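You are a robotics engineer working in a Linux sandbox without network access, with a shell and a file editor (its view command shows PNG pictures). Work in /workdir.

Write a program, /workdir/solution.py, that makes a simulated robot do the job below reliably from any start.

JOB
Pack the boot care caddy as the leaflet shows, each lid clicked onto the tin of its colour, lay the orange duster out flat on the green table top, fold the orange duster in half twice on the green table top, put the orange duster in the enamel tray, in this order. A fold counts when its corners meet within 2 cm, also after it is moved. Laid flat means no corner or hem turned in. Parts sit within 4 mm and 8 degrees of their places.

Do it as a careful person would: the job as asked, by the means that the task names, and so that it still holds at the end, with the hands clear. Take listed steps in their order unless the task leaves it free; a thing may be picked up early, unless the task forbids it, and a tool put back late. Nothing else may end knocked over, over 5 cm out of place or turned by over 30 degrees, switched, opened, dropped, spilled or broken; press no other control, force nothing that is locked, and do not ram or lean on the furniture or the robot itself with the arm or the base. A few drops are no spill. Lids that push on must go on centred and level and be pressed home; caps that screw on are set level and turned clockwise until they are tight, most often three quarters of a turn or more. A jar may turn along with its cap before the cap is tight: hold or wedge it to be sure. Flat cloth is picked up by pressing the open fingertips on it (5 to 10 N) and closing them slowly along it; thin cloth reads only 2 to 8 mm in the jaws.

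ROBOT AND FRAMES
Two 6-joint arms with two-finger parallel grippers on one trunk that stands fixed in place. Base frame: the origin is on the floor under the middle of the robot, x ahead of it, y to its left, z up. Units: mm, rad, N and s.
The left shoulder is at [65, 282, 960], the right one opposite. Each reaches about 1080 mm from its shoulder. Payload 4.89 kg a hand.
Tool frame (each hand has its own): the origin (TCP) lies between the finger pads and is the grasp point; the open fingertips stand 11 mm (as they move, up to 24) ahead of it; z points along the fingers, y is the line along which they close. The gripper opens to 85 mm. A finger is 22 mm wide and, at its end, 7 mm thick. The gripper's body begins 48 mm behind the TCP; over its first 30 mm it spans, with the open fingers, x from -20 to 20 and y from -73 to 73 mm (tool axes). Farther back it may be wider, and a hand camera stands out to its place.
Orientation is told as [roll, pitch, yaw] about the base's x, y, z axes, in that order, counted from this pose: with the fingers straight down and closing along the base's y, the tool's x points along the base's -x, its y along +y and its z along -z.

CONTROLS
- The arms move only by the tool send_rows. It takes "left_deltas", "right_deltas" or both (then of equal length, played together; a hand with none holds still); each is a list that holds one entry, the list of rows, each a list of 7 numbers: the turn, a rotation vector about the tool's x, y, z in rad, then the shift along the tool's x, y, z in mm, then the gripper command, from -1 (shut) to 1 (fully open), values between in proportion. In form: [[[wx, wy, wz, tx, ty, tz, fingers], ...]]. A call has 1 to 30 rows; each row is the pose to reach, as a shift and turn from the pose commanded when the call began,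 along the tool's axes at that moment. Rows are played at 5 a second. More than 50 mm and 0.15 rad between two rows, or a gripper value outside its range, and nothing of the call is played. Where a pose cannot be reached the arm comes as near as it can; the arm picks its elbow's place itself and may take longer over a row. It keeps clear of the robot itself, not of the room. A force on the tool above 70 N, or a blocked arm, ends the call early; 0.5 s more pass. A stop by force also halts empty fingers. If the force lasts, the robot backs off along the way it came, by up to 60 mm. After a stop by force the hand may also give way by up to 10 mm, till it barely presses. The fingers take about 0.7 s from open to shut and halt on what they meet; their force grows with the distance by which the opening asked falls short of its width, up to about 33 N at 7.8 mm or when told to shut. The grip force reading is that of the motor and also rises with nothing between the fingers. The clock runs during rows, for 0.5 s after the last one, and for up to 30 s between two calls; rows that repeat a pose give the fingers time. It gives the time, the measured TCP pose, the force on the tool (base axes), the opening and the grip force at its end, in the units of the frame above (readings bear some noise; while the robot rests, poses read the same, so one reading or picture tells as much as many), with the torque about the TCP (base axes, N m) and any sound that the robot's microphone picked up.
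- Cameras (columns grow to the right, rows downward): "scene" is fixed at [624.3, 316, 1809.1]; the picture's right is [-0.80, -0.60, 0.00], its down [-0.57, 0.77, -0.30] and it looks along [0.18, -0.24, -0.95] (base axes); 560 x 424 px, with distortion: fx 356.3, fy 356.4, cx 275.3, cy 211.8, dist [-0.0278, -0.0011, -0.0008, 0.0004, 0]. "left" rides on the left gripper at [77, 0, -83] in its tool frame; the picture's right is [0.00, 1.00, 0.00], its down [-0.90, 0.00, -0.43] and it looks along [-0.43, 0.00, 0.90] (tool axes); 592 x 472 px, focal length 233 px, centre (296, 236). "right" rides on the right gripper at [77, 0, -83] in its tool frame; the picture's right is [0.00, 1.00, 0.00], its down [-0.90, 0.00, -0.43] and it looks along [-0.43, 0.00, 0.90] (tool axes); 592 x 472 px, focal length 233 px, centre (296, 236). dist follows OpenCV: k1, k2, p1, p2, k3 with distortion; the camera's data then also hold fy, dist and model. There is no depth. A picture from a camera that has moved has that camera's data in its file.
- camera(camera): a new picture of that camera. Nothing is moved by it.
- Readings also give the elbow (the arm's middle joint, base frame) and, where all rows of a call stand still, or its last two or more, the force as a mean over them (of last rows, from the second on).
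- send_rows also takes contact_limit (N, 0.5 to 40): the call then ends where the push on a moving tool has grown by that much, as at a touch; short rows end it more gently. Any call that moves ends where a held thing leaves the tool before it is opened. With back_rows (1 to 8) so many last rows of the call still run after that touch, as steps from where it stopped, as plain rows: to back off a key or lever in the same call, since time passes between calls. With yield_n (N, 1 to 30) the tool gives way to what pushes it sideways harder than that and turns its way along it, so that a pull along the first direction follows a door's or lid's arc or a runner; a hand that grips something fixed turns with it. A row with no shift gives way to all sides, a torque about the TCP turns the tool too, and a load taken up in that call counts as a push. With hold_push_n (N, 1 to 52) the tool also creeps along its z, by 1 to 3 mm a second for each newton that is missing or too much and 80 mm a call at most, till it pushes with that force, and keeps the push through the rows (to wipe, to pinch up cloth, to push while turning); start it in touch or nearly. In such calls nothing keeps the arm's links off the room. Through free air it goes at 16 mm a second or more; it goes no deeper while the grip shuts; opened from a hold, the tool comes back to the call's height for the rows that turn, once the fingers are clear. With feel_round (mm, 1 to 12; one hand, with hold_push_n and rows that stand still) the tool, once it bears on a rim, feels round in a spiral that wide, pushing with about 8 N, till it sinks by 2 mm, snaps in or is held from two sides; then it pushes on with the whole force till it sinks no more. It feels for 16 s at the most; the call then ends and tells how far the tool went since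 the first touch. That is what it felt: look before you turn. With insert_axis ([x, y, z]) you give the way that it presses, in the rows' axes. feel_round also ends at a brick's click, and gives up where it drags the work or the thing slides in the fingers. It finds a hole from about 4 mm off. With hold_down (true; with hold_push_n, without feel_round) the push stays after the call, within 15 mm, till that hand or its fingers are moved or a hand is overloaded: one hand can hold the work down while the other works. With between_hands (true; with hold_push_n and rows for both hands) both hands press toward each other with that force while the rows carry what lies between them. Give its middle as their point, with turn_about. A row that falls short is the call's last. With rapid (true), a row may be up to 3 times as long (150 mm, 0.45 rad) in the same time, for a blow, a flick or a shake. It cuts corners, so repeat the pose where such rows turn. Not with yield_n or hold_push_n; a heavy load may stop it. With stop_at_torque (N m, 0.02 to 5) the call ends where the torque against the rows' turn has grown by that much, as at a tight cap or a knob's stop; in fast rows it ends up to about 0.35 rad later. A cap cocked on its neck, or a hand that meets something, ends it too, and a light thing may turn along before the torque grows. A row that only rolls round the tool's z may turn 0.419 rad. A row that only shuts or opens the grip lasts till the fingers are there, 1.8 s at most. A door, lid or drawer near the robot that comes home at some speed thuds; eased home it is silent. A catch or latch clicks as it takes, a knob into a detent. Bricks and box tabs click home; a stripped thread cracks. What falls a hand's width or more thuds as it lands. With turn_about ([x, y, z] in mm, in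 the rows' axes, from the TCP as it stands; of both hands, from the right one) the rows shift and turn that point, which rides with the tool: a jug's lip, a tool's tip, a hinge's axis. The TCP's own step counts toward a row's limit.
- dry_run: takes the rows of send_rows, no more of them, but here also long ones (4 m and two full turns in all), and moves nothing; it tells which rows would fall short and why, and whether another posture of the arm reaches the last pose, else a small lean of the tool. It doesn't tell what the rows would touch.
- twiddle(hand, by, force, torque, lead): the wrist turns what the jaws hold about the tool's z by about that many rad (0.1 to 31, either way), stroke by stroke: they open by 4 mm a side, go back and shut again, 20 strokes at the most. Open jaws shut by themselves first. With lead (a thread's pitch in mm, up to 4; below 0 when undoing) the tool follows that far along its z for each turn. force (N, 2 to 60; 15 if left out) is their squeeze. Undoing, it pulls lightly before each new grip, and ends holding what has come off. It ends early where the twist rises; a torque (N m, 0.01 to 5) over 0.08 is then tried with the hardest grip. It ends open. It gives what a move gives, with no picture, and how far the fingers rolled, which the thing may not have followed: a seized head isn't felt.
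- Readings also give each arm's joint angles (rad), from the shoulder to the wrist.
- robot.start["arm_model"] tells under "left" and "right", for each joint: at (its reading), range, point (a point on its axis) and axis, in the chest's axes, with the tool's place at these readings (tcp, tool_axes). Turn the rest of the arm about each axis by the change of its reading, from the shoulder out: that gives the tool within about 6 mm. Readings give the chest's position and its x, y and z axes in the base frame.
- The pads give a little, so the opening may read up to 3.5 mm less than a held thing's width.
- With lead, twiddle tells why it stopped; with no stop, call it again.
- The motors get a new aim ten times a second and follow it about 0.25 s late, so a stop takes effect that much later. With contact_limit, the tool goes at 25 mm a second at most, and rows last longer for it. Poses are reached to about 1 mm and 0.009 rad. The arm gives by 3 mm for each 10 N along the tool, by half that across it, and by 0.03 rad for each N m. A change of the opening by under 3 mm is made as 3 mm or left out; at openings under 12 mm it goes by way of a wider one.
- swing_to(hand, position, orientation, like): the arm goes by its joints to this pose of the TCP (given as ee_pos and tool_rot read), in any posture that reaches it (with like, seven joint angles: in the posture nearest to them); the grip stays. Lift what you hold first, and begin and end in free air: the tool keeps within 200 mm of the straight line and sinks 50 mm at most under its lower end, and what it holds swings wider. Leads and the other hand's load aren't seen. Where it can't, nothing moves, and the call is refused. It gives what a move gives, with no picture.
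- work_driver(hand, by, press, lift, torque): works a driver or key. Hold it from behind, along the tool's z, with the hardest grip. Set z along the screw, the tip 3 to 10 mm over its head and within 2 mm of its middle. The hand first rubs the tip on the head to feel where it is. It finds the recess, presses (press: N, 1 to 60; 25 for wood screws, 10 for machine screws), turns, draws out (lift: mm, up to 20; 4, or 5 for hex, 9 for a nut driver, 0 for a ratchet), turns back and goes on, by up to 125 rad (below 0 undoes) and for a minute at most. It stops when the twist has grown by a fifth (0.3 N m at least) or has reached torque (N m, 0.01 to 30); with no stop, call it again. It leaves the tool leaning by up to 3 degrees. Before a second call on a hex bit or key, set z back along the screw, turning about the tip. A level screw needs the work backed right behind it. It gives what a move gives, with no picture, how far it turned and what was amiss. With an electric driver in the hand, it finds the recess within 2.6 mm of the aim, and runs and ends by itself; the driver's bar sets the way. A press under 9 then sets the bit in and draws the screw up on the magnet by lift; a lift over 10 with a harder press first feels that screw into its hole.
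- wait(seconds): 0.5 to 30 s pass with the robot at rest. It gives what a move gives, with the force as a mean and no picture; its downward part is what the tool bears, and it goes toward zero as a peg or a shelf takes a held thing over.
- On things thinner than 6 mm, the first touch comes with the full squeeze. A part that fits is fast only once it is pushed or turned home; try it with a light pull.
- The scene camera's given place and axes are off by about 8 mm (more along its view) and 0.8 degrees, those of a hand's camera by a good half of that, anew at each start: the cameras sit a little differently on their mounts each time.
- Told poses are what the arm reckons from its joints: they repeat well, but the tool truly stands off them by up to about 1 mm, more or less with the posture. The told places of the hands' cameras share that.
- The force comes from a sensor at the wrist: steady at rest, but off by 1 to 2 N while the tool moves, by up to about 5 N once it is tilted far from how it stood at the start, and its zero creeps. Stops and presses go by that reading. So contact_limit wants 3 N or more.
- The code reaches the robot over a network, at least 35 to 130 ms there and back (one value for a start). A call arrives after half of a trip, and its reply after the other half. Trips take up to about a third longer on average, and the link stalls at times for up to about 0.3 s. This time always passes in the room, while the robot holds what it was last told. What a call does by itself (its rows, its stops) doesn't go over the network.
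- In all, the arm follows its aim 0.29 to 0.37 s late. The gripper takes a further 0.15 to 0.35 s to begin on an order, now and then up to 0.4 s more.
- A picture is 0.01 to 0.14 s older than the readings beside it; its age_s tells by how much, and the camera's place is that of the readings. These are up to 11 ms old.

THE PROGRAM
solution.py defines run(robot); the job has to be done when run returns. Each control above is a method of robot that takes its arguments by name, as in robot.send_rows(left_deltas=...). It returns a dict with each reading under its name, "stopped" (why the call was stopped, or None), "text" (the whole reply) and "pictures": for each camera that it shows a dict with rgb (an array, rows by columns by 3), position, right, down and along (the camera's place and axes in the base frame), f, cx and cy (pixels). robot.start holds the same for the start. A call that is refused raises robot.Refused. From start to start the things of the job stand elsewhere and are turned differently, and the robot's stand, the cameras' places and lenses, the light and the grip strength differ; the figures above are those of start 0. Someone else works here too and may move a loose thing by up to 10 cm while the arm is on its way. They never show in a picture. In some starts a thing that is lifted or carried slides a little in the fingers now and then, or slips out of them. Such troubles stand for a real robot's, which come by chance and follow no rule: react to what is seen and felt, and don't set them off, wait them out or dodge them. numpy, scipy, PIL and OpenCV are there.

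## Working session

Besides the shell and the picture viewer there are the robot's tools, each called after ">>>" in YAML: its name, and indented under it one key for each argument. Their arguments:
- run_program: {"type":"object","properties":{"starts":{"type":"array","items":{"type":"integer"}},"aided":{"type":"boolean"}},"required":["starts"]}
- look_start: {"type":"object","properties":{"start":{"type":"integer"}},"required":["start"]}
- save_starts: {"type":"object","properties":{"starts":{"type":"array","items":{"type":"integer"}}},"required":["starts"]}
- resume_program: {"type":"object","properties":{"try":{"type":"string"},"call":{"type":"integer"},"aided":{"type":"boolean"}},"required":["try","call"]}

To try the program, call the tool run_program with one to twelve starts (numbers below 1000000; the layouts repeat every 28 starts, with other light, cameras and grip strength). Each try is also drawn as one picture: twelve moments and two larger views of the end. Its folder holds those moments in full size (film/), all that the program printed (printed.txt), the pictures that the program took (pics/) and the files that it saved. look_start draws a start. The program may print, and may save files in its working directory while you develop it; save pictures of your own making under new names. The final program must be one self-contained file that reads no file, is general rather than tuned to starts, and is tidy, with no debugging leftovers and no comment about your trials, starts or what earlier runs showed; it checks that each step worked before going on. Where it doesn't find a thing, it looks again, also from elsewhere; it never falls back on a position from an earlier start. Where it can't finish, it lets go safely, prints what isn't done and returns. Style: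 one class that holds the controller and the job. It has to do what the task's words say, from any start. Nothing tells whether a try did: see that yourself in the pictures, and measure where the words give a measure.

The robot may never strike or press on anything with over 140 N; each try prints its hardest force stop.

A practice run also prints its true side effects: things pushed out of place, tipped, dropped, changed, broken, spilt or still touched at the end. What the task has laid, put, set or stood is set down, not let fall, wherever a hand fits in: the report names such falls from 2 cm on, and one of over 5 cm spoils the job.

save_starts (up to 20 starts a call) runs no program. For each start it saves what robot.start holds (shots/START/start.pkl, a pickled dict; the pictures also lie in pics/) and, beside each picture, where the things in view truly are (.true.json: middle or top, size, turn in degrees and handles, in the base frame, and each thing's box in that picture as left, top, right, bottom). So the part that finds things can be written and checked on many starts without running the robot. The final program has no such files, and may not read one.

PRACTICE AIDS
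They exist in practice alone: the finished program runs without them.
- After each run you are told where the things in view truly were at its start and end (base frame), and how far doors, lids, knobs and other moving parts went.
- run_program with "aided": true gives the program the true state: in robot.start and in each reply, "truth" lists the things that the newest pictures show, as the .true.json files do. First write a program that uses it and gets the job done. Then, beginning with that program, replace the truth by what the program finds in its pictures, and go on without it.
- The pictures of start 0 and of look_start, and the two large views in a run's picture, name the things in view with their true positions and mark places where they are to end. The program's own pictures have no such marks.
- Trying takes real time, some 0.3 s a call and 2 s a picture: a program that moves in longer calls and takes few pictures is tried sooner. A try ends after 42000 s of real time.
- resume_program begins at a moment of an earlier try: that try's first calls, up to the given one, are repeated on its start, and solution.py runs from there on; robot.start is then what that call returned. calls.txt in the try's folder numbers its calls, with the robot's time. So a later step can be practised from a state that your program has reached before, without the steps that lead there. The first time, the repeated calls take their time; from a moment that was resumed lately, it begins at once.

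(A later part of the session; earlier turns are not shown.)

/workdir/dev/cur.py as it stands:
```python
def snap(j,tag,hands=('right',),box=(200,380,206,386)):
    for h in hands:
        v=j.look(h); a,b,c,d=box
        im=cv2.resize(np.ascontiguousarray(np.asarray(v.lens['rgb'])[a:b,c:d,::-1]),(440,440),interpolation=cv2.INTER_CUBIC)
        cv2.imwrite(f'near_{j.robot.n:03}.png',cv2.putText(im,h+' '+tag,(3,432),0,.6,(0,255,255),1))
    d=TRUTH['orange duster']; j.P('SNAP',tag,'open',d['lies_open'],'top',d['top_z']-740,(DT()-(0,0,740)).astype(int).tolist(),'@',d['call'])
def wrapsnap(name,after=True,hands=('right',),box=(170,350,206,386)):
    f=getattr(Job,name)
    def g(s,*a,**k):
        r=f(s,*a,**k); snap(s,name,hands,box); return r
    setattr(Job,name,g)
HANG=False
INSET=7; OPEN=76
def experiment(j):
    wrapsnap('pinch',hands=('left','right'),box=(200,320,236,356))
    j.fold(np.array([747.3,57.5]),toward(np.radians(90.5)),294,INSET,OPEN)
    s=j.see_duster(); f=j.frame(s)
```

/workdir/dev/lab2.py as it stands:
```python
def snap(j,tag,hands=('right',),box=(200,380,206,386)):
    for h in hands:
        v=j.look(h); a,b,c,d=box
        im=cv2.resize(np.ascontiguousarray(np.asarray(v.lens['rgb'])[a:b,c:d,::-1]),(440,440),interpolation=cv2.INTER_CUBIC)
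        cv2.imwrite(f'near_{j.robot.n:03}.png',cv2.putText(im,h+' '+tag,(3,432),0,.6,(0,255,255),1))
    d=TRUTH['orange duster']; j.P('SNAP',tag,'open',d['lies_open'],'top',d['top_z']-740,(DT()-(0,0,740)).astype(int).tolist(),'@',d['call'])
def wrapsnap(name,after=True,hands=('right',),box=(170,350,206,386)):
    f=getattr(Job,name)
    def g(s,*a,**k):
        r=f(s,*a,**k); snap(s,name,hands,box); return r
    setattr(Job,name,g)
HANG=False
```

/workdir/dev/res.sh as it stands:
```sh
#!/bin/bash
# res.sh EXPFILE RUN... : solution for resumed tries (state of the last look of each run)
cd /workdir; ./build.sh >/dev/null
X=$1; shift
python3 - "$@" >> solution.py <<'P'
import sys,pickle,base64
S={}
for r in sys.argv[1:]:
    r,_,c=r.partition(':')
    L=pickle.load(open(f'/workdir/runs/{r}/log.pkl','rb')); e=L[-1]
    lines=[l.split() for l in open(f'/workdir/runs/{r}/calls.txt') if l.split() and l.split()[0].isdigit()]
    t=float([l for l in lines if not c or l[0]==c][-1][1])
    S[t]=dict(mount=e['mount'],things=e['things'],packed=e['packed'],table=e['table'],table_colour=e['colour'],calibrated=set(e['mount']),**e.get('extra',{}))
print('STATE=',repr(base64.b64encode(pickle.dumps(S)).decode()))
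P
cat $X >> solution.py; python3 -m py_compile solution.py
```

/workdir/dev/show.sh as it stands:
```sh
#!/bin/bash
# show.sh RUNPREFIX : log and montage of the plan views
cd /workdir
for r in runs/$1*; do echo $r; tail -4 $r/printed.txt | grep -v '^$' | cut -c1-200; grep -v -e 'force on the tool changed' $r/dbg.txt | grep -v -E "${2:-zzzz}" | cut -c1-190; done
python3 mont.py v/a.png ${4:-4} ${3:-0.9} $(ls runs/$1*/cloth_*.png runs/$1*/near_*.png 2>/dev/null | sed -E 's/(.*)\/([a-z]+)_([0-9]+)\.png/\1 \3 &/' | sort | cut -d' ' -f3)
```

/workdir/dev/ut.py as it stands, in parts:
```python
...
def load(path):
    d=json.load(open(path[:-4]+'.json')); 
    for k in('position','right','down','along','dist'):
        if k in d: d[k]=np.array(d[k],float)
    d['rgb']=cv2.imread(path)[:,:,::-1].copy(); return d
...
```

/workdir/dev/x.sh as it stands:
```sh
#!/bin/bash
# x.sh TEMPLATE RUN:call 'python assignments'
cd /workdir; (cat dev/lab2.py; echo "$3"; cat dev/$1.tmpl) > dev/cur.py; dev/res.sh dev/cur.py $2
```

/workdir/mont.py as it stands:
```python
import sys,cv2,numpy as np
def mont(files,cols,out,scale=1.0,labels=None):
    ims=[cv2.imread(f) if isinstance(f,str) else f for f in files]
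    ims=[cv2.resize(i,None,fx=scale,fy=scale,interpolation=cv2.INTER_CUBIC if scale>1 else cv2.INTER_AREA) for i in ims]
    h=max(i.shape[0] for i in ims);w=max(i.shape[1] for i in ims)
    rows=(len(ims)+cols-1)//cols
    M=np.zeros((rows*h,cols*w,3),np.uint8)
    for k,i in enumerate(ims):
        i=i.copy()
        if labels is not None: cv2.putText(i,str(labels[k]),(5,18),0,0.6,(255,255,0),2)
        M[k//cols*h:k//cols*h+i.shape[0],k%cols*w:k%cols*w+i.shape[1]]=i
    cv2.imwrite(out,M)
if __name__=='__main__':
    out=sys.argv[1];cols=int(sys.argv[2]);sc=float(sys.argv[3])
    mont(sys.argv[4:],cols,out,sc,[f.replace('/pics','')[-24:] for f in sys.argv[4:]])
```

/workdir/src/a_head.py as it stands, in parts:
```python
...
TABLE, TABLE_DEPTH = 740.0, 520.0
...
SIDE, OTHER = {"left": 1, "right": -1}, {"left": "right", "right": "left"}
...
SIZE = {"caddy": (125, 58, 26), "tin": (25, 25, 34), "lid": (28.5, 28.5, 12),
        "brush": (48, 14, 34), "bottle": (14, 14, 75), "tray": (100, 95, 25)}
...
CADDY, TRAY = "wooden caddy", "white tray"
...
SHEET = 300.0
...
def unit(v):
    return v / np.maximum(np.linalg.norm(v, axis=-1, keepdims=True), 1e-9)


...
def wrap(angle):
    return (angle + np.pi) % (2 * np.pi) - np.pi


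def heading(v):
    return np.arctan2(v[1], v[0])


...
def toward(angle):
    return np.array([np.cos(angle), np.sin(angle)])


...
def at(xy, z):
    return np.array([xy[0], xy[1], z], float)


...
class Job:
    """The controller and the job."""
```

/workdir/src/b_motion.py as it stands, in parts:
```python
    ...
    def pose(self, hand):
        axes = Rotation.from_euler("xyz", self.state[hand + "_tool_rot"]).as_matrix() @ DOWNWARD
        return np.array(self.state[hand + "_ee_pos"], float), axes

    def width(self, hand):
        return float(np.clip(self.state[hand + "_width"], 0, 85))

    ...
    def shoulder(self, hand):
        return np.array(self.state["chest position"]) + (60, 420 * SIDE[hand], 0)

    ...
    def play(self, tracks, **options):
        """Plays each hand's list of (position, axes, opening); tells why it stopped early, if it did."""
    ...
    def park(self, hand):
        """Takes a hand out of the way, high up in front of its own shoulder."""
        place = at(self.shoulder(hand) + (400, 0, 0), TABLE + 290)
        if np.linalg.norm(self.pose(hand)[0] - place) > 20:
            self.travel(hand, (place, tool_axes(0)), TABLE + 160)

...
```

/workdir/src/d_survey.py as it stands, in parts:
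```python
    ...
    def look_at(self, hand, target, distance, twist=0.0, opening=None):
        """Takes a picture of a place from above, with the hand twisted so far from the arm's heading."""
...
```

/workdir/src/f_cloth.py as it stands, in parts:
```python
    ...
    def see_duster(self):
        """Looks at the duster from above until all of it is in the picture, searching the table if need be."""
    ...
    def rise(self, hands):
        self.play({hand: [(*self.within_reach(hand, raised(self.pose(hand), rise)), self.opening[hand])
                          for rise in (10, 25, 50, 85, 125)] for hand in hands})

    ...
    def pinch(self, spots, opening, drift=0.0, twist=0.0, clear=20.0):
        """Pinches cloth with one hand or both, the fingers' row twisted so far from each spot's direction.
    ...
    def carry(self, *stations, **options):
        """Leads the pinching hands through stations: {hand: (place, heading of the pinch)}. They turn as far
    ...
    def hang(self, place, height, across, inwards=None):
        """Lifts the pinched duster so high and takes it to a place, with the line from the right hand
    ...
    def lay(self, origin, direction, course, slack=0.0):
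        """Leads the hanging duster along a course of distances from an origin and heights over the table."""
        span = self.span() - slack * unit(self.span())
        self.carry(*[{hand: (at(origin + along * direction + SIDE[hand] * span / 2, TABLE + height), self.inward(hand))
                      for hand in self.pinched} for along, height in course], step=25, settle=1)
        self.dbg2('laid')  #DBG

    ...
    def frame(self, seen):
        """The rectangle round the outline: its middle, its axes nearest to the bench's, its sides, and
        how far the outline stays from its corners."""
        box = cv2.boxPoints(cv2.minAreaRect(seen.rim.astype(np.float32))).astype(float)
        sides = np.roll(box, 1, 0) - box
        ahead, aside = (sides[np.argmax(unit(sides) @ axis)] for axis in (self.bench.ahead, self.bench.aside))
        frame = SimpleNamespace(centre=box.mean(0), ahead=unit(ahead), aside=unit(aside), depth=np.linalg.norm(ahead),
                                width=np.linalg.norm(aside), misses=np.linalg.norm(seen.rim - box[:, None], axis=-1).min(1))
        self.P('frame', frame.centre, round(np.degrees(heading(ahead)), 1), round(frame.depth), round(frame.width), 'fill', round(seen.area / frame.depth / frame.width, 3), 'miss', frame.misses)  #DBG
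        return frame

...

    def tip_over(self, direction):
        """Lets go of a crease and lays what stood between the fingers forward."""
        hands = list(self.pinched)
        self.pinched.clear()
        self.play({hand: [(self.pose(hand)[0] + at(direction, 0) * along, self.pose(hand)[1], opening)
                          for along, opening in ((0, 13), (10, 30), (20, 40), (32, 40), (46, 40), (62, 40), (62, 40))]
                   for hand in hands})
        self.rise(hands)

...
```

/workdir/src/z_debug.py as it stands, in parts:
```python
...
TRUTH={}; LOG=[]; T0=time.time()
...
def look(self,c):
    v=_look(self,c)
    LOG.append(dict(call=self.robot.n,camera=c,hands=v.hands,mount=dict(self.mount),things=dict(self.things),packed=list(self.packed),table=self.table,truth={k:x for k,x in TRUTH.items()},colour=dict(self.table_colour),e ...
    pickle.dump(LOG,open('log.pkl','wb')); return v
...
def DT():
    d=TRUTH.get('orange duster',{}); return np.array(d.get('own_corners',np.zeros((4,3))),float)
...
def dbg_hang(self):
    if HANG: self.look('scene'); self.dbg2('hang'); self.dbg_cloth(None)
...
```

View /workdir/v/a.png

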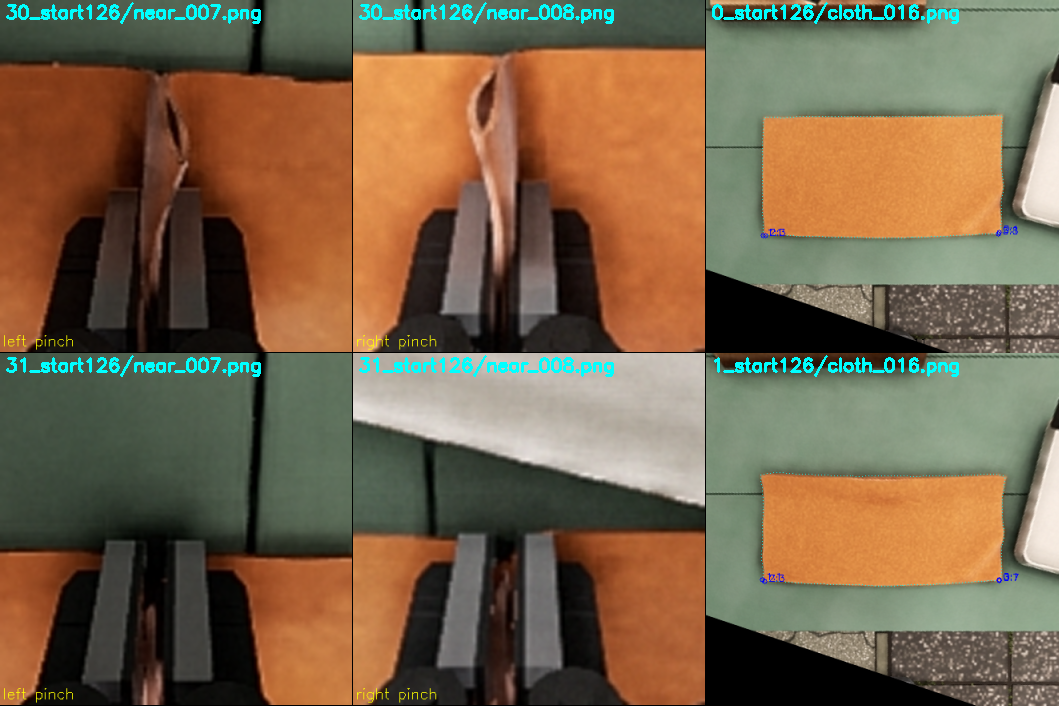

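```bash
cd /workdir && tail -3 runs/030_start126/calls.txt; cat > dev/x10.tmpl <<'E'
def experiment(j):
    h='left'
    edge,ahead,aside=j.bench.edge,j.bench.ahead,j.bench.aside
    wrapsnap('pinch',hands=(h,),box=(120,360,176,416))
    j.park('right')
    print(j.pinch({h:(np.array([727.,56.9]),-aside,np.pi/2)},OPEN))
    j.hang(edge-45*ahead,155,0,{h:heading(ahead)})
    snap(j,'hang',(h,),(120,360,176,416))
    v=j.look_at('right',at(edge-45*ahead+(0,-150),TABLE+60),260,opening=85) if 0 else None
    j.lay(edge,ahead,[(-45,85),(45,75),(160,22),(180,8)])
    snap(j,'laid',(h,),(120,360,176,416))
    j.tip_over(ahead)
    j.duster=edge+135*ahead
    s=j.see_duster(); f=j.frame(s)
E
dev/x.sh x10 030_start126 'OPEN=76'
```

```text
280 522.5 s send_rows
281 525.6 s send_rows
282 525.7 s camera
```

>>> resume_program:
  try: "030_start126"
  call: 282
  aided: true

```text
start 126: the program ran to its end; ended at 556 s after 15 calls; force stops 0; side effects: none; picture: runs/032_start126/film.png
truly, at the start (base frame, mm): boot care caddy middle [928.0, 141.0, 753.0], turned 104.0 degrees; black polish tin middle [721.0, 298.0, 757.0], turned 11.0 degrees; red polish tin middle [651.0, 220.0, 757.0], turned -103.0 degrees; green polish tin middle [751.0, 393.0, 757.0], turned -97.0 degrees; black shoe brush middle [749.0, 178.0, 757.0], turned -101.0 degrees; yellow shoe brush middle [862.0, 367.0, 757.0], turned -79.0 degrees; leather oil bottle middle [796.0, 82.0, 777.0], turned 53.0 degrees; black tin lid middle [649.0, 427.0, 746.0], turned -14.0 degrees; red tin lid middle [637.0, 298.0, 746.0], turned -176.0 degrees; green tin lid middle [675.0, 57.0, 746.0], turned -166.0 degrees; orange duster middle [956.0, -359.0, 762.0], its own corners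 [[1018.0, -285.0, 744.0], [1033.0, -343.0, 749.0], [842.0, -368.0, 741.0], [925.0, -268.0, 747.0]], 26% lying open; green table top top [850.0, -260.0, 740.0], turned -90.0 degrees; tray top [745.0, -221.0, 744.0], turned -105.0 degrees; enamel tray middle [745.0, -221.0, 752.0], turned -105.0 degrees
truly, at the end (base frame, mm): boot care caddy middle [980.0, 133.0, 753.0], turned 90.0 degrees; black polish tin middle [957.0, 42.0, 769.0], turned -20.0 degrees; red polish tin middle [958.0, 108.0, 769.0], turned -132.0 degrees; green polish tin middle [958.0, 177.0, 769.0], turned -128.0 degrees; black shoe brush middle [1014.0, 70.0, 769.0], turned 90.0 degrees; yellow shoe brush middle [1015.0, 196.0, 769.0], turned -90.0 degrees; leather oil bottle middle [958.0, 237.0, 789.0], turned -2.0 degrees; black tin lid middle [957.0, 42.0, 783.0], turned -55.0 degrees; red tin lid middle [958.0, 108.0, 783.0], turned 142.0 degrees; green tin lid middle [958.0, 177.0, 783.0], turned -179.0 degrees; orange duster middle [725.0, 58.0, 744.0], its own corners [[655.0, -5.0, 742.0], [649.0, -9.0, 742.0], [654.0, -11.0, 745.0], [657.0, -10.0, 741.0]], 26% lying open; green table top top [850.0, -260.0, 740.0], turned -90.0 degrees; tray top [745.0, -221.0, 744.0], turned -105.0 degrees; enamel tray middle [745.0, -221.0, 752.0], turned -105.0 degrees
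True
```

```bash
cd /workdir; dev/show.sh '032' 'stance|pressed' 0.8 4
```

```text
runs/032_start126
True
  5 t=538 r=195 pinched left tip [727.3  56.6 741.2] F [ 0.3 -1.1  6.2] w 4.1 | right tip [ 458.2 -418.4 1005.8] F [ 0.6  0.5 -0.3] w 40.5 |
  6 t=538 r=196 SNAP pinch open 0.4 top 37.0 [[662, -60, 1], [654, 174, 1], [655, 171, 4], [660, -59, 9]] @ 6
  9 t=544 r=237 SNAP hang open 0.06 top 183.0 [[534, -1, 38], [532, -8, 34], [528, -13, 39], [553, -8, 38]] @ 9
 10 t=548 r=259 laid left tip [770.3  59.9 748.4] F [-0.2 -0.4  0.3] w 4.1 | right tip [ 458.3 -418.4 1005.8] F [ 0.7 -1.   0.3] w 40.5 |
 11 t=548 r=260 SNAP laid open 0.23 top 38.0 [[655, -5, 2], [649, -9, 2], [652, -12, 5], [657, -10, 1]] @ 11
 15 t=556 r=279 CLOTH area 23285 centre [729.   59.8] cut False open 0.26 top 755.0 [[655, -5, 742], [649, -9, 742], [654, -11, 745], [657, -10, 741]] @ 15
 15 t=556 r=279 frame [728.6  59.4] -2.1 156 154 fill 0.972 miss [6.6 3.3 4.5 3.6]
```

View /workdir/v/a.png

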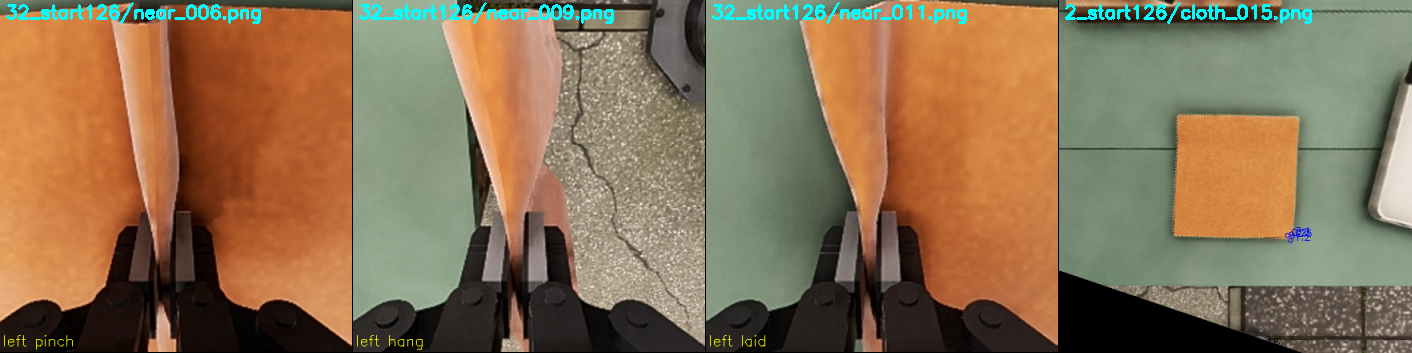

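```bash
cd /workdir && tail -1 runs/032_start126/calls.txt; cat > dev/x11.tmpl <<'E'
def experiment(j):
    h='right'
    edge,ahead,aside=j.bench.edge,j.bench.ahead,j.bench.aside
    B=(120,360,176,416)
    wrapsnap('pinch',hands=(h,),box=B)
    j.park('left')
    tray,axes=j.things[TRAY]
    d=axes[:2,0]*np.sign(axes[:2,0]@-aside)
    a=toward(np.radians(-2))
    crease=np.array([728.6,59.4])+76*a
    print(j.pinch({h:(crease-INNER*a+OPEN/2*a,-a,wrap(heading(d)-heading(a)))},OPEN,DRIFT))
    rim=tray[:2]-97*d
    j.hang(rim-40*d,160,0,{h:heading(-d)})
    snap(j,'hang',(h,),B)
    j.lay(rim,d,[(-30,130),(0,128),(50,107),(90,65),(110,25),(132,13)])
    snap(j,'laid',(h,),B)
    j.pinched.clear()
    j.play({h:[(j.pose(h)[0]+at(d,0)*s,j.pose(h)[1],o) for s,o in ((0,15),(8,30),(16,34),(26,34),(34,34),(34,34))]})
    snap(j,'wiped',(h,),B)
    j.rise([h])
    j.duster=tray[:2]
    s=j.see_duster(); f=j.frame(s)
E
dev/x.sh x11 032_start126 'OPEN=60; INNER=36; DRIFT=0.5'
```

```text
297 556.3 s camera
```

>>> resume_program:
  try: "032_start126"
  call: 297
  aided: true

```text
start 126: the program ran to its end; ended at 594 s after 18 calls; force stops 0; side effects: none; picture: runs/033_start126/film.png
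truly, at the start (base frame, mm): boot care caddy middle [928.0, 141.0, 753.0], turned 104.0 degrees; black polish tin middle [721.0, 298.0, 757.0], turned 11.0 degrees; red polish tin middle [651.0, 220.0, 757.0], turned -103.0 degrees; green polish tin middle [751.0, 393.0, 757.0], turned -97.0 degrees; black shoe brush middle [749.0, 178.0, 757.0], turned -101.0 degrees; yellow shoe brush middle [862.0, 367.0, 757.0], turned -79.0 degrees; leather oil bottle middle [796.0, 82.0, 777.0], turned 53.0 degrees; black tin lid middle [649.0, 427.0, 746.0], turned -14.0 degrees; red tin lid middle [637.0, 298.0, 746.0], turned -176.0 degrees; green tin lid middle [675.0, 57.0, 746.0], turned -166.0 degrees; orange duster middle [956.0, -359.0, 762.0], its own corners [[1018.0, -285.0, 744.0], [1033.0, -343.0, 749.0], [842.0, -368.0, 741.0], [925.0, -268.0, 747.0]], 26% lying open; green table top top [850.0, -260.0, 740.0], turned -90.0 degrees; tray top [745.0, -221.0, 744.0], turned -105.0 degrees; enamel tray middle [745.0, -221.0, 752.0], turned -105.0 degrees
truly, at the end (base frame, mm): boot care caddy middle [980.0, 133.0, 753.0], turned 90.0 degrees; black polish tin middle [957.0, 42.0, 769.0], turned -20.0 degrees; red polish tin middle [958.0, 108.0, 769.0], turned -132.0 degrees; green polish tin middle [958.0, 177.0, 769.0], turned -128.0 degrees; black shoe brush middle [1014.0, 70.0, 769.0], turned 90.0 degrees; yellow shoe brush middle [1015.0, 196.0, 769.0], turned -90.0 degrees; leather oil bottle middle [958.0, 237.0, 789.0], turned -2.0 degrees; black tin lid middle [957.0, 42.0, 783.0], turned -55.0 degrees; red tin lid middle [958.0, 108.0, 783.0], turned 142.0 degrees; green tin lid middle [958.0, 177.0, 783.0], turned -179.0 degrees; orange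 duster middle [750.0, -211.0, 748.0], its own corners [[717.0, -121.0, 750.0], [715.0, -120.0, 765.0], [686.0, -140.0, 748.0], [710.0, -123.0, 746.0]], 28% lying open; green table top top [850.0, -260.0, 740.0], turned -90.0 degrees; tray top [744.0, -227.0, 744.0], turned -105.0 degrees; enamel tray middle [744.0, -227.0, 752.0], turned -105.0 degrees
True
```

```bash
cd /workdir; dev/show.sh '033' 'pressed' 0.7 5
```

```text
runs/033_start126
True
  1 t=560 r=127 stance {'right': (88, 0)} 1
  6 t=574 r=162 pinched right tip [769.3  58.3 742.6] F [ 1.7 -0.8  6.5] w 4.3 |
  7 t=574 r=163 SNAP pinch open 0.24 top 26.0 [[650, -7, 2], [644, -11, 2], [656, -14, 7], [652, -12, 1]] @ 7
 10 t=580 r=198 SNAP hang open 0.09 top 178.0 [[737, -76, 20], [732, -70, 16], [752, -39, 47], [719, -92, 22]] @ 10
 11 t=583 r=216 laid right tip [ 735.8 -258.7  752.9] F [ 1.1 -0.1  0.5] w 3.5 |
 12 t=583 r=217 SNAP laid open 0.26 top 43.0 [[718, -115, 9], [715, -114, 25], [687, -135, 9], [711, -117, 6]] @ 12
 14 t=586 r=230 SNAP wiped open 0.28 top 28.0 [[717, -121, 10], [715, -120, 25], [686, -140, 8], [710, -123, 6]] @ 14
 18 t=594 r=242 CLOTH area 24867 centre [ 755.2 -212. ] cut False open 0.28 top 767.0 [[717, -121, 750], [715, -120, 765], [686, -140, 748], [710, -123, 746]] @ 18
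 18 t=594 r=242 frame [ 756.8 -212.6] -16.6 174 161 fill 0.889 miss [10.5 15.1 11.8 19.4]
```

View /workdir/v/a.png

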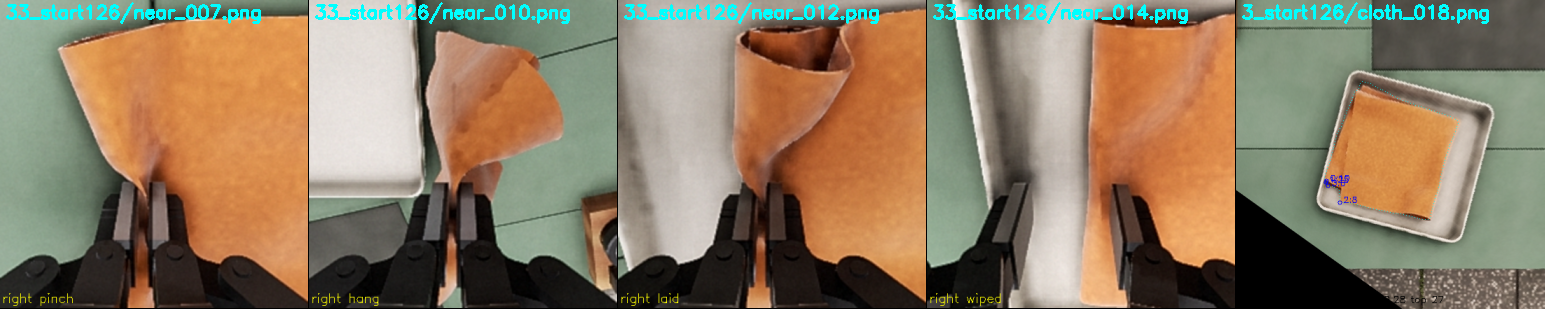

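```bash
cd /workdir && ls shots/0/ shots/0/pics | head -20; python3 - <<'E'
import json,glob
for s in range(28):
    T={}
    for f in glob.glob(f'shots/{s}/**/*.true.json',recursive=True):
        d=json.load(open(f))
        for x in (d if isinstance(d,list) else d['things']): T[x['name']]=x
    g=lambda n:(T[n].get('centre') or T[n].get('top'))[:2]+[T[n].get('yaw')] if n in T else None
    print(s,'tray',g('enamel tray'),'caddy',g('boot care caddy'),'duster',g('orange duster'),'table',g('green table top'))
E
```

```text
shots/0/:
pics
start.pkl

shots/0/pics:
000_left.json
000_left.png
000_left.true.json
000_right.json
000_right.png
000_right.true.json
000_scene.json
000_scene.png
000_scene.true.json
0 tray [726.0, -229.0, -95.0] caddy [956.0, 351.0, -92.0] duster [941.0, -319.0, None] table [850.0, -210.0, -90.0]
1 tray [727.0, -347.0, -91.0] caddy [957.0, 293.0, -122.0] duster [938.0, -393.0, None] table [850.0, -260.0, -90.0]
2 tray [740.0, -289.0, -97.0] caddy [942.0, 282.0, 109.0] duster [952.0, -349.0, None] table [850.0, -260.0, -90.0]
3 tray [717.0, -239.0, -96.0] caddy [936.0, 190.0, 76.0] duster [950.0, -360.0, None] table [850.0, -260.0, -90.0]
4 tray [723.0, -375.0, -84.0] caddy [916.0, 132.0, 87.0] duster [950.0, -398.0, None] table [850.0, -260.0, -90.0]
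5 tray [729.0, -257.0, -106.0] caddy [938.0, 215.0, 73.0] duster [930.0, -335.0, None] table [850.0, -260.0, -90.0]
6 tray [738.0, -353.0, -104.0] caddy [951.0, 167.0, 83.0] duster [952.0, -366.0, None] table [850.0, -260.0, -90.0]
7 tray [746.0, -376.0, -81.0] caddy [920.0, 197.0, -87.0] duster [951.0, -336.0, None] table [850.0, -260.0, -90.0]
8 tray [721.0, -296.0, -94.0] caddy [949.0, 327.0, 96.0] duster [934.0, -309.0, None] table [850.0, -210.0, -90.0]
9 tray [737.0, -313.0, -79.0] caddy [966.0, 296.0, -71.0] duster [943.0, -376.0, None] table [850.0, -260.0, -90.0]
10 tray None caddy [946.0, 277.0, -75.0] duster [931.0, -355.0, None] table [850.0, -260.0, -90.0]
11 tray [739.0, -307.0, -99.0] caddy [917.0, 186.0, -92.0] duster [939.0, -324.0, None] table [850.0, -260.0, -90.0]
12 tray [731.0, -286.0, -80.0] caddy [952.0, 210.0, 72.0] duster [955.0, -353.0, None] table [850.0, -260.0, -90.0]
13 tray [727.0, -242.0, -91.0] caddy [950.0, 309.0, 76.0] duster [942.0, -294.0, None] table [850.0, -210.0, -90.0]
14 tray [745.0, -221.0, -105.0] caddy [928.0, 141.0, 104.0] duster [956.0, -359.0, None] table [850.0, -260.0, -90.0]
15 tray [747.0, -314.0, -87.0] caddy [933.0, 289.0, -93.0] duster [942.0, -343.0, None] table [850.0, -260.0, -90.0]
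16 tray None caddy [390.0, 502.0, 174.0] duster [1020.0, 445.0, None] table [960.0, 350.0, 0.0]
17 tray [754.0, -312.0, -93.0] caddy [926.0, 202.0, -94.0] duster [961.0, -448.0, None] table [850.0, -360.0, -90.0]
18 tray [731.0, -315.0, -78.0] caddy [959.0, 300.0, 64.0] duster [953.0, -384.0, None] table [850.0, -260.0, -90.0]
19 tray [715.0, -183.0, -97.0] caddy [969.0, 362.0, -78.0] duster [943.0, -335.0, None] table [850.0, -210.0, -90.0]
20 tray [713.0, -315.0, -88.0] caddy [971.0, 286.0, 82.0] duster [958.0, -383.0, None] table [850.0, -260.0, -90.0]
21 tray [728.0, -339.0, -95.0] caddy [971.0, 293.0, 71.0] duster [937.0, -371.0, None] table [850.0, -260.0, -90.0]
22 tray [719.0, -243.0, -82.0] caddy [951.0, 247.0, 68.0] duster [942.0, -341.0, None] table [850.0, -260.0, -90.0]
23 tray [727.0, -310.0, -95.0] caddy [935.0, 182.0, -89.0] duster [938.0, -355.0, None] table [850.0, -260.0, -90.0]
24 tray [732.0, -331.0, -99.0] caddy [979.0, 297.0, 106.0] duster [948.0, -381.0, None] table [850.0, -260.0, -90.0]
25 tray [738.0, -380.0, -86.0] caddy [924.0, 208.0, 80.0] duster [938.0, -340.0, None] table [850.0, -260.0, -90.0]
26 tray None caddy [447.0, 510.0, -149.0] duster [970.0, 499.0, None] table [910.0, 400.0, 0.0]
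27 tray [725.0, -390.0, -91.0] caddy [917.0, 233.0, -90.0] duster [942.0, -393.0, None] table [850.0, -310.0, -90.0]
```

```bash
cd /workdir && python3 - <<'E'
s=open('src/f_cloth.py').read()
i=s.index("    def tip_over(self, direction):")
s=s[:i]+'''    def tip_over(self, direction, reach=62.0):
        """Lets go of a crease and lays what stood between the fingers forward."""
        hands = list(self.pinched)
        self.pinched.clear()
        steps = [(0, 14.0)] + [(min(along, reach), min(20.0 + along, 12 + reach / 1.7, 40.0)) for along in range(10, int(reach) + 24, 12)]
        self.play({hand: [(self.pose(hand)[0] + at(direction, 0) * along, self.pose(hand)[1], opening) for along, opening in steps]
                   for hand in hands})
        self.rise(hands)

    def fold_first(self, frame):
        """Pinches the flat duster's middle line with both hands, so that its halves hang from it,
        and lays it down again over the table's edge."""
        edge, ahead, aside = self.bench.edge, self.bench.ahead, self.bench.aside
        if not self.pinch({hand: (frame.centre + side * (SHEET / 2 - 38) * frame.aside, frame.ahead,
                                  wrap(heading(ahead) - heading(frame.ahead))) for hand, side in SIDE.items()}, 76):
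            return False
        self.hang(edge - 45 * ahead, 155, heading(aside))
        self.lay(edge, ahead, [(-45, 85), (45, 75), (160, 22), (180, 8)])
        self.tip_over(ahead)
        self.duster = edge + 135 * ahead
        return True

    def gateway(self):
        """The way from the bench into the tray: the hand for it, the middle of the rim, the direction there,
        and the place and direction in which the folded duster waits before it."""
        tray, axes = self.things[TRAY]
        hand = min(SIDE, key=lambda hand: np.linalg.norm(tray - self.shoulder(hand)))
        along = self.bench.aside * np.sign((tray[:2] - self.bench.centre) @ self.bench.aside)
        half, into = max(((SIZE["tray"][k], sign * axes[:2, k]) for k in (0, 1) for sign in (-1, 1)), key=lambda way: way[1] @ along)
        rim, lane = tray[:2] - half * into, unit(into + along)
        place = rim - 105 * lane
        place += self.bench.ahead * max(92 - min((place - back * lane - self.bench.edge) @ self.bench.ahead for back in (0, 130)), 0)
        return SimpleNamespace(hand=hand, rim=rim, into=into, length=2 * half, place=place, lane=lane)

    def fold_second(self, frame):
        """Pinches the middle of the halved duster and lays it down with the new crease facing the tray."""
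        gate = self.gateway()
        along = frame.aside * np.sign(frame.aside @ gate.lane)
        self.park(OTHER[gate.hand])
        if not self.pinch({gate.hand: (frame.centre, along, wrap(heading(gate.lane) - heading(along)))}, 76):
            return False
        self.hang(gate.place - 175 * gate.lane, 150, 0.0, {gate.hand: heading(gate.lane)})
        self.dbg_hang()  #DBG
        self.lay(gate.place, gate.lane, [(-150, 130), (-100, 106), (-60, 70), (-20, 22), (0, 8)])
        self.tip_over(gate.lane)
        self.duster = gate.place - 45 * gate.lane
        return True

    def stow(self, frame, inner=36, opening=56):
        """Turns up the folded duster's crease and draws it over the rim into the tray, never lifting it clear."""
        gate = self.gateway()
        hand, lane = gate.hand, frame.aside * np.sign(frame.aside @ gate.lane)
        start = frame.centre + (frame.width / 2 - inner) * lane
        if not self.pinch({hand: (start + opening / 2 * lane, -lane, wrap(heading(gate.into) - heading(lane)))}, opening, 0.5):
            return False
        self.carry({hand: (at(start + 20 * lane, TABLE + 30), heading(-lane))},
                   {hand: (at(gate.rim - 40 * gate.into, TABLE + 56), heading(-gate.into))}, step=20)
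        self.dbg_hang()  #DBG
        self.lay(gate.rim, gate.into, [(40, 52), (100, 30), (gate.length / 2 + 38, 14)])
        self.tip_over(gate.into, 30)
        self.duster = self.things[TRAY][0][:2]
        return True
'''
s=s.replace("""        frame = SimpleNamespace(centre=box.mean(0), ahead""","""        frame = SimpleNamespace(centre=seen.centre, ahead""")
open('src/f_cloth.py','w').write(s)
E
cat > dev/x12.tmpl <<'E'
def experiment(j):
    B=(120,360,176,416)
    for n in ('pinch','lay'): wrapsnap(n,hands=('right',),box=B)
    Job.dbg_hang=lambda s:snap(s,'hang',('right',),B)
    j.duster=np.array([727.,57.])
    j.fold_second(j.frame(j.see_duster()))
    j.stow(j.frame(j.see_duster()))
    j.frame(j.see_duster())
E
dev/x.sh x12 030_start126 ''
```

```text
(no output)
```

>>> resume_program:
  try: "030_start126"
  call: 282
  aided: true

```text
start 126: the program ran to its end; ended at 562 s after 19 calls; force stops 0; side effects: none; picture: runs/034_start126/film.png
truly, at the start (base frame, mm): boot care caddy middle [928.0, 141.0, 753.0], turned 104.0 degrees; black polish tin middle [721.0, 298.0, 757.0], turned 11.0 degrees; red polish tin middle [651.0, 220.0, 757.0], turned -103.0 degrees; green polish tin middle [751.0, 393.0, 757.0], turned -97.0 degrees; black shoe brush middle [749.0, 178.0, 757.0], turned -101.0 degrees; yellow shoe brush middle [862.0, 367.0, 757.0], turned -79.0 degrees; leather oil bottle middle [796.0, 82.0, 777.0], turned 53.0 degrees; black tin lid middle [649.0, 427.0, 746.0], turned -14.0 degrees; red tin lid middle [637.0, 298.0, 746.0], turned -176.0 degrees; green tin lid middle [675.0, 57.0, 746.0], turned -166.0 degrees; orange duster middle [956.0, -359.0, 762.0], its own corners [[1018.0,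 -285.0, 744.0], [1033.0, -343.0, 749.0], [842.0, -368.0, 741.0], [925.0, -268.0, 747.0]], 26% lying open; green table top top [850.0, -260.0, 740.0], turned -90.0 degrees; tray top [745.0, -221.0, 744.0], turned -105.0 degrees; enamel tray middle [745.0, -221.0, 752.0], turned -105.0 degrees
truly, at the end (base frame, mm): boot care caddy middle [980.0, 133.0, 753.0], turned 90.0 degrees; black polish tin middle [957.0, 42.0, 769.0], turned -20.0 degrees; red polish tin middle [958.0, 108.0, 769.0], turned -132.0 degrees; green polish tin middle [958.0, 177.0, 769.0], turned -128.0 degrees; black shoe brush middle [1014.0, 70.0, 769.0], turned 90.0 degrees; yellow shoe brush middle [1015.0, 196.0, 769.0], turned -90.0 degrees; leather oil bottle middle [958.0, 237.0, 789.0], turned -2.0 degrees; black tin lid middle [957.0, 42.0, 783.0], turned -55.0 degrees; red tin lid middle [958.0, 108.0, 783.0], turned 142.0 degrees; green tin lid middle [958.0, 177.0, 783.0], turned -179.0 degrees; orange duster middle [783.0, 11.0, 744.0], its own corners [[732.0, 95.0, 742.0], [731.0, 98.0, 744.0], [707.0, 68.0, 743.0], [725.0, 83.0, 741.0]], 28% lying open; green table top top [850.0, -260.0, 740.0], turned -90.0 degrees; tray top [745.0, -221.0, 744.0], turned -105.0 degrees; enamel tray middle [745.0, -221.0, 752.0], turned -105.0 degrees; leaflet middle [1164.0, 210.0, 873.0], turned -90.0 degrees
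ouch_down
    self.sweep({hand: above(135)[hand]}, step=45, opening=opening)
    ~~~~~~~~~~^^^^^^^^^^^^^^^^^^^^^^^^^^^^^^^^^^^^^^^^^^^^^^^^^^^^
  File "solution.py", line 1248, in sweep
    return self.play({hand: [(*poses[pick], self.opening[hand] if opening is None else float(opening))
           ~~~~~~~~~^^^^^^^^^^^^^^^^^^^^^^^^^^^^^^^^^^^^^^^^^^^^^^^^^^^^^^^^^^^^^^^^^^^^^^^^^^^^^^^^^^
                             for pick in picks] for hand, poses in dense.items()}, **options)
                             ^^^^^^^^^^^^^^^^^^^^^^^^^^^^^^^^^^^^^^^^^^^^^^^^^^^^^^^^^^^^^^^^
  File "solution.py", line 295, in play
    raise RuntimeError("the arms would meet")
RuntimeError: the arms would meet
```

```bash
cd /workdir; dev/show.sh '034' 'pressed' 0.7 5
```

```text
runs/034_start126
  File "solution.py", line 295, in play
    raise RuntimeError("the arms would meet")
RuntimeError: the arms would meet
  2 t=527 r=3 CLOTH area 44756 centre [726.9  56.9] cut False open 0.51 top 751.0 [[657, -89, 741], [653, 206, 741], [653, 203, 743], [655, -88, 748]] @ 2
  2 t=527 r=3 frame [726.9  56.9] 0.3 153 302 fill 0.971 miss [6.3 8.2 3.5 4.7]
  3 t=530 r=6 stance {'right': (0, 0)} 1
  8 t=544 r=55 pinched right tip [727.2  57.  740.8] F [-1.2 -0.8  6.7] w 4.3 |
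  9 t=544 r=56 SNAP pinch open 0.4 top 37.0 [[661, -60, 1], [653, 174, 1], [654, 171, 4], [659, -59, 9]] @ 9
 12 t=548 r=87 SNAP hang open 0.07 top 183.0 [[757, 166, 28], [753, 168, 23], [749, 176, 29], [748, 147, 27]] @ 12
 13 t=551 r=109 laid right tip [784.6 -24.8 749.2] F [0.8 0.3 1.5] w 4.3 |
 14 t=551 r=110 SNAP lay open 0.22 top 39.0 [[732, 97, 1], [731, 104, 2], [730, 102, 7], [724, 85, 1]] @ 14
 19 t=562 r=144 CLOTH area 23965 centre [784.1  10.2] cut False open 0.28 top 762.0 [[732, 95, 742], [731, 98, 744], [707, 68, 743], [725, 83, 741]] @ 19
 19 t=562 r=144 frame [784.1  10.2] -4.0 164 164 fill 0.894 miss [ 5.6 12.  15.6 20.7]
 19 t=562 r=144 stance {'right': (-4, 20)} 15
```

View /workdir/v/a.png

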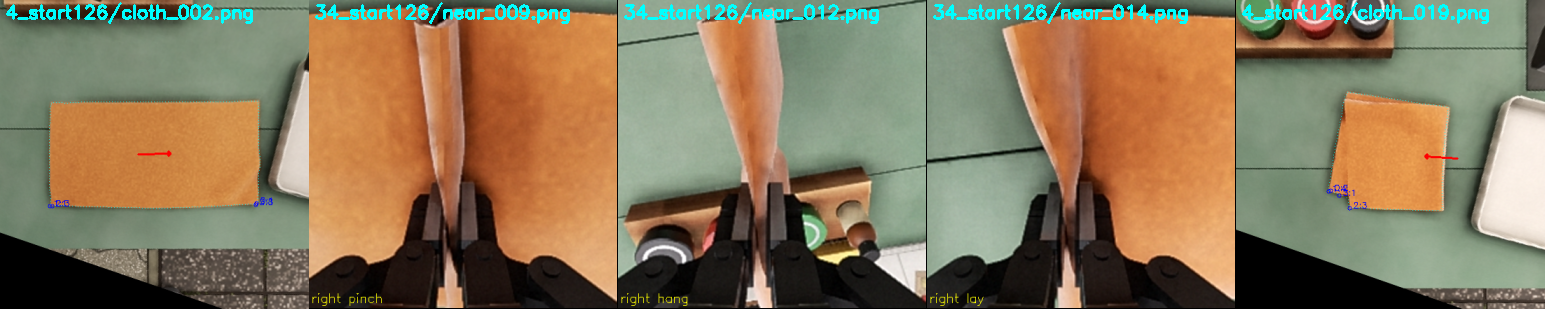

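```bash
cd /workdir && python3 - <<'E'
s=open('src/f_cloth.py').read()
i=s.index("    def tip_over(self, direction, reach"); k=s.index("    def fold_first(")
s=s[:i]+'''    def tip_over(self, direction, reach=48.0):
        """Lets go of a crease and nudges what stood between the fingers forward, without rubbing on it."""
        hands = list(self.pinched)
        self.pinched.clear()
        self.play({hand: [(*self.pose(hand), opening) for opening in (14.0, 26.0, 26.0, 26.0)] for hand in hands})
        self.play({hand: [(self.pose(hand)[0] + at(direction * share * reach, rise), self.pose(hand)[1], 26.0)
                          for share, rise in ((0.1, 7), (0.3, 10), (0.5, 10), (0.75, 10), (1, 12), (1, 20))] for hand in hands})
        self.dbg_hang()  #DBG
        self.rise(hands)

'''+s[k:]
s=s.replace("self.hang(gate.place - 175 * gate.lane, 150,","self.hang(gate.place - 245 * gate.lane, 150,")
s=s.replace("[(-150, 130), (-100, 106), (-60, 70), (-20, 22), (0, 8)]","[(-225, 130), (-175, 106), (-125, 62), (-70, 22), (0, 8)]")
s=s.replace("""        start = frame.centre + (frame.width / 2 - inner) * lane
""","""        start = frame.centre + (frame.width / 2 - inner) * lane
        self.park(OTHER[hand])
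""")
s=s.replace("self.tip_over(gate.into, 30)","self.tip_over(gate.into, 36)")
open('src/f_cloth.py','w').write(s)
E
dev/x.sh x12 030_start126 ''
```

```text
(no output)
```

>>> resume_program:
  try: "030_start126"
  call: 282
  aided: true

```text
start 126: the program ran to its end; ended at 601 s after 39 calls; force stops 0; side effects: none; picture: runs/035_start126/film.png
truly, at the start (base frame, mm): boot care caddy middle [928.0, 141.0, 753.0], turned 104.0 degrees; black polish tin middle [721.0, 298.0, 757.0], turned 11.0 degrees; red polish tin middle [651.0, 220.0, 757.0], turned -103.0 degrees; green polish tin middle [751.0, 393.0, 757.0], turned -97.0 degrees; black shoe brush middle [749.0, 178.0, 757.0], turned -101.0 degrees; yellow shoe brush middle [862.0, 367.0, 757.0], turned -79.0 degrees; leather oil bottle middle [796.0, 82.0, 777.0], turned 53.0 degrees; black tin lid middle [649.0, 427.0, 746.0], turned -14.0 degrees; red tin lid middle [637.0, 298.0, 746.0], turned -176.0 degrees; green tin lid middle [675.0, 57.0, 746.0], turned -166.0 degrees; orange duster middle [956.0, -359.0, 762.0], its own corners [[1018.0, -285.0, 744.0], [1033.0, -343.0, 749.0], [842.0, -368.0, 741.0], [925.0, -268.0, 747.0]], 26% lying open; green table top top [850.0, -260.0, 740.0], turned -90.0 degrees; tray top [745.0, -221.0, 744.0], turned -105.0 degrees; enamel tray middle [745.0, -221.0, 752.0], turned -105.0 degrees
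truly, at the end (base frame, mm): boot care caddy middle [980.0, 133.0, 753.0], turned 90.0 degrees; black polish tin middle [957.0, 42.0, 769.0], turned -20.0 degrees; red polish tin middle [958.0, 108.0, 769.0], turned -132.0 degrees; green polish tin middle [958.0, 177.0, 769.0], turned -128.0 degrees; black shoe brush middle [1014.0, 70.0, 769.0], turned 90.0 degrees; yellow shoe brush middle [1015.0, 196.0, 769.0], turned -90.0 degrees; leather oil bottle middle [958.0, 237.0, 789.0], turned -2.0 degrees; black tin lid middle [957.0, 42.0, 783.0], turned -55.0 degrees; red tin lid middle [958.0, 108.0, 783.0], turned 142.0 degrees; green tin lid middle [958.0, 177.0, 783.0], turned -179.0 degrees; orange duster middle [746.0, -206.0, 748.0], its own corners [[698.0, -117.0, 747.0], [692.0, -128.0, 748.0], [690.0, -131.0, 750.0], [696.0, -118.0, 745.0]], 27% lying open; green table top top [850.0, -260.0, 740.0], turned -90.0 degrees; tray top [745.0, -221.0, 744.0], turned -105.0 degrees; enamel tray middle [745.0, -221.0, 752.0], turned -105.0 degrees
```

```bash
cd /workdir; dev/show.sh '035' 'pressed|pinched|laid' 0.6 6
```

```text
runs/035_start126
  2 t=527 r=3 CLOTH area 44756 centre [726.9  56.9] cut False open 0.51 top 751.0 [[657, -89, 741], [653, 206, 741], [653, 203, 743], [655, -88, 748]] @ 2
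  2 t=527 r=3 frame [726.9  56.9] 0.3 153 302 fill 0.971 miss [6.3 8.2 3.5 4.7]
  3 t=530 r=9 stance {'right': (0, 0)} 1
  9 t=546 r=56 SNAP pinch open 0.4 top 36.0 [[660, -59, 1], [656, 175, 1], [656, 172, 4], [658, -58, 9]] @ 9
 12 t=550 r=90 SNAP hang open 0.07 top 193.0 [[782, 236, 23], [779, 239, 18], [774, 246, 24], [773, 217, 21]] @ 12
 14 t=554 r=126 SNAP lay open 0.23 top 38.0 [[734, 99, 2], [729, 105, 3], [729, 103, 7], [728, 94, 1]] @ 14
 17 t=558 r=154 SNAP hang open 0.26 top 16.0 [[734, 100, 2], [729, 105, 2], [729, 103, 6], [728, 94, 1]] @ 17
 21 t=566 r=168 CLOTH area 22988 centre [790.4  20.6] cut False open 0.26 top 756.0 [[734, 100, 742], [729, 105, 742], [729, 103, 746], [728, 94, 741]] @ 21
 21 t=566 r=168 frame [790.4  20.6] -7.8 153 156 fill 0.963 miss [2.7 3.2 4.8 7. ]
 22 t=570 r=177 stance {'right': (-8, 0)} 1
 28 t=584 r=226 SNAP pinch open 0.24 top 27.0 [[733, 101, 1], [728, 106, 2], [727, 103, 8], [727, 96, 1]] @ 28
 30 t=586 r=244 SNAP hang open 0.21 top 70.0 [[729, 29, 2], [724, 22, 4], [722, 17, 6], [724, 24, 1]] @ 30
 32 t=588 r=263 SNAP lay open 0.25 top 37.0 [[698, -117, 7], [692, -128, 8], [690, -131, 10], [696, -118, 5]] @ 32
 35 t=592 r=285 SNAP hang open 0.27 top 29.0 [[698, -117, 7], [692, -128, 8], [690, -131, 10], [696, -118, 5]] @ 35
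 39 t=601 r=296 CLOTH area 23656 centre [ 751.6 -204.7] cut False open 0.27 top 769.0 [[698, -117, 747], [692, -128, 748], [690, -131, 750], [696, -118, 745]] @ 39
 39 t=601 r=296 frame [ 751.6 -204.7] -10.6 161 160 fill 0.915 miss [ 6.9  3.2  9.4 10.6]
```

View /workdir/v/a.png

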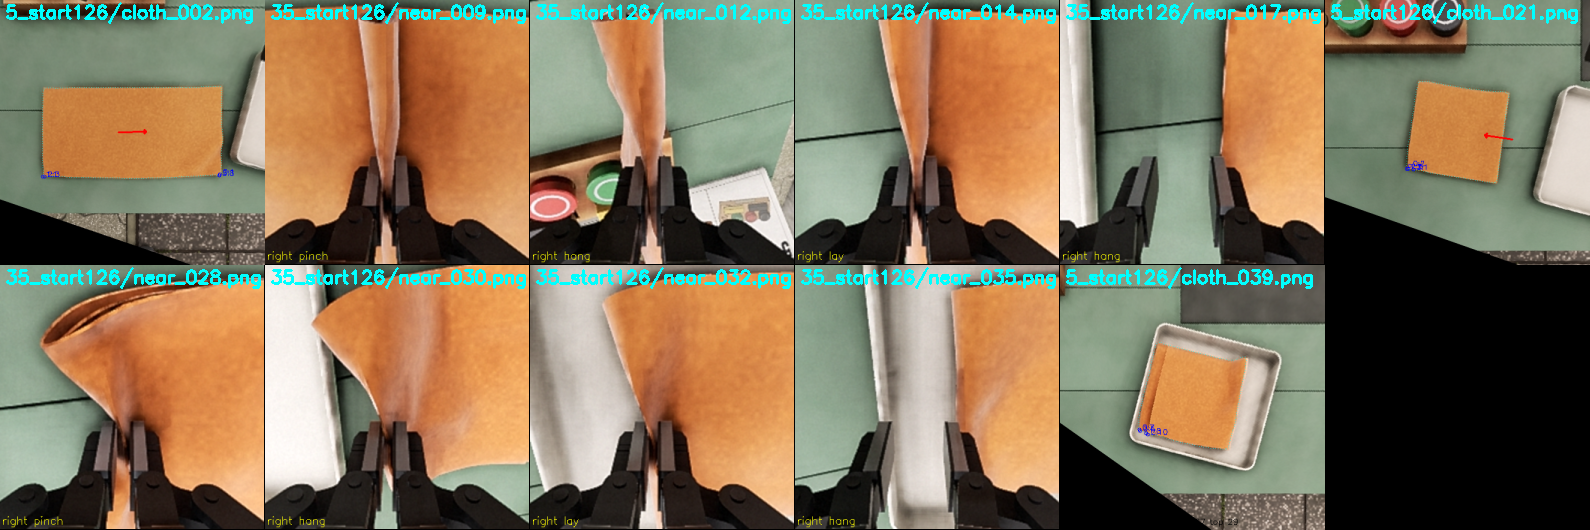

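```bash
cd /workdir && cat > dev/x13.tmpl <<'E'
def spreadof(j,tag):
    j.look('right'); c=DT(); g=j.gateway(); u=g.into
    j.P(tag,'along',((c[:,:2]-c[3,:2])@u).round(),'across',((c[:,:2]-c[3,:2])@(-u[1],u[0])).round(),'max',round(np.linalg.norm(c[:,None]-c,axis=-1).max()),'top',TRUTH['orange duster']['top_z']-740,'w',j.width('right'))
def experiment(j):
    B=(120,360,176,416)
    wrapsnap('pinch',hands=('right',),box=B)
    Job.dbg_hang=lambda s:spreadof(s,'hang')
    f=SimpleNamespace(centre=np.array([790.4,20.6]),aside=toward(np.radians(82.2)),width=156)
    j.stow(f,INNER,OPEN)
    j.frame(j.see_duster())
E
dev/x.sh x13 035_start126:303 'INNER=50; OPEN=68'; sed -n 300,305p runs/035_start126/calls.txt
```

```text
300 559.7 s send_rows
301 562.7 s send_rows
302 566.2 s send_rows
303 566.3 s camera
304 570.3 s send_rows
305 574.3 s send_rows
```

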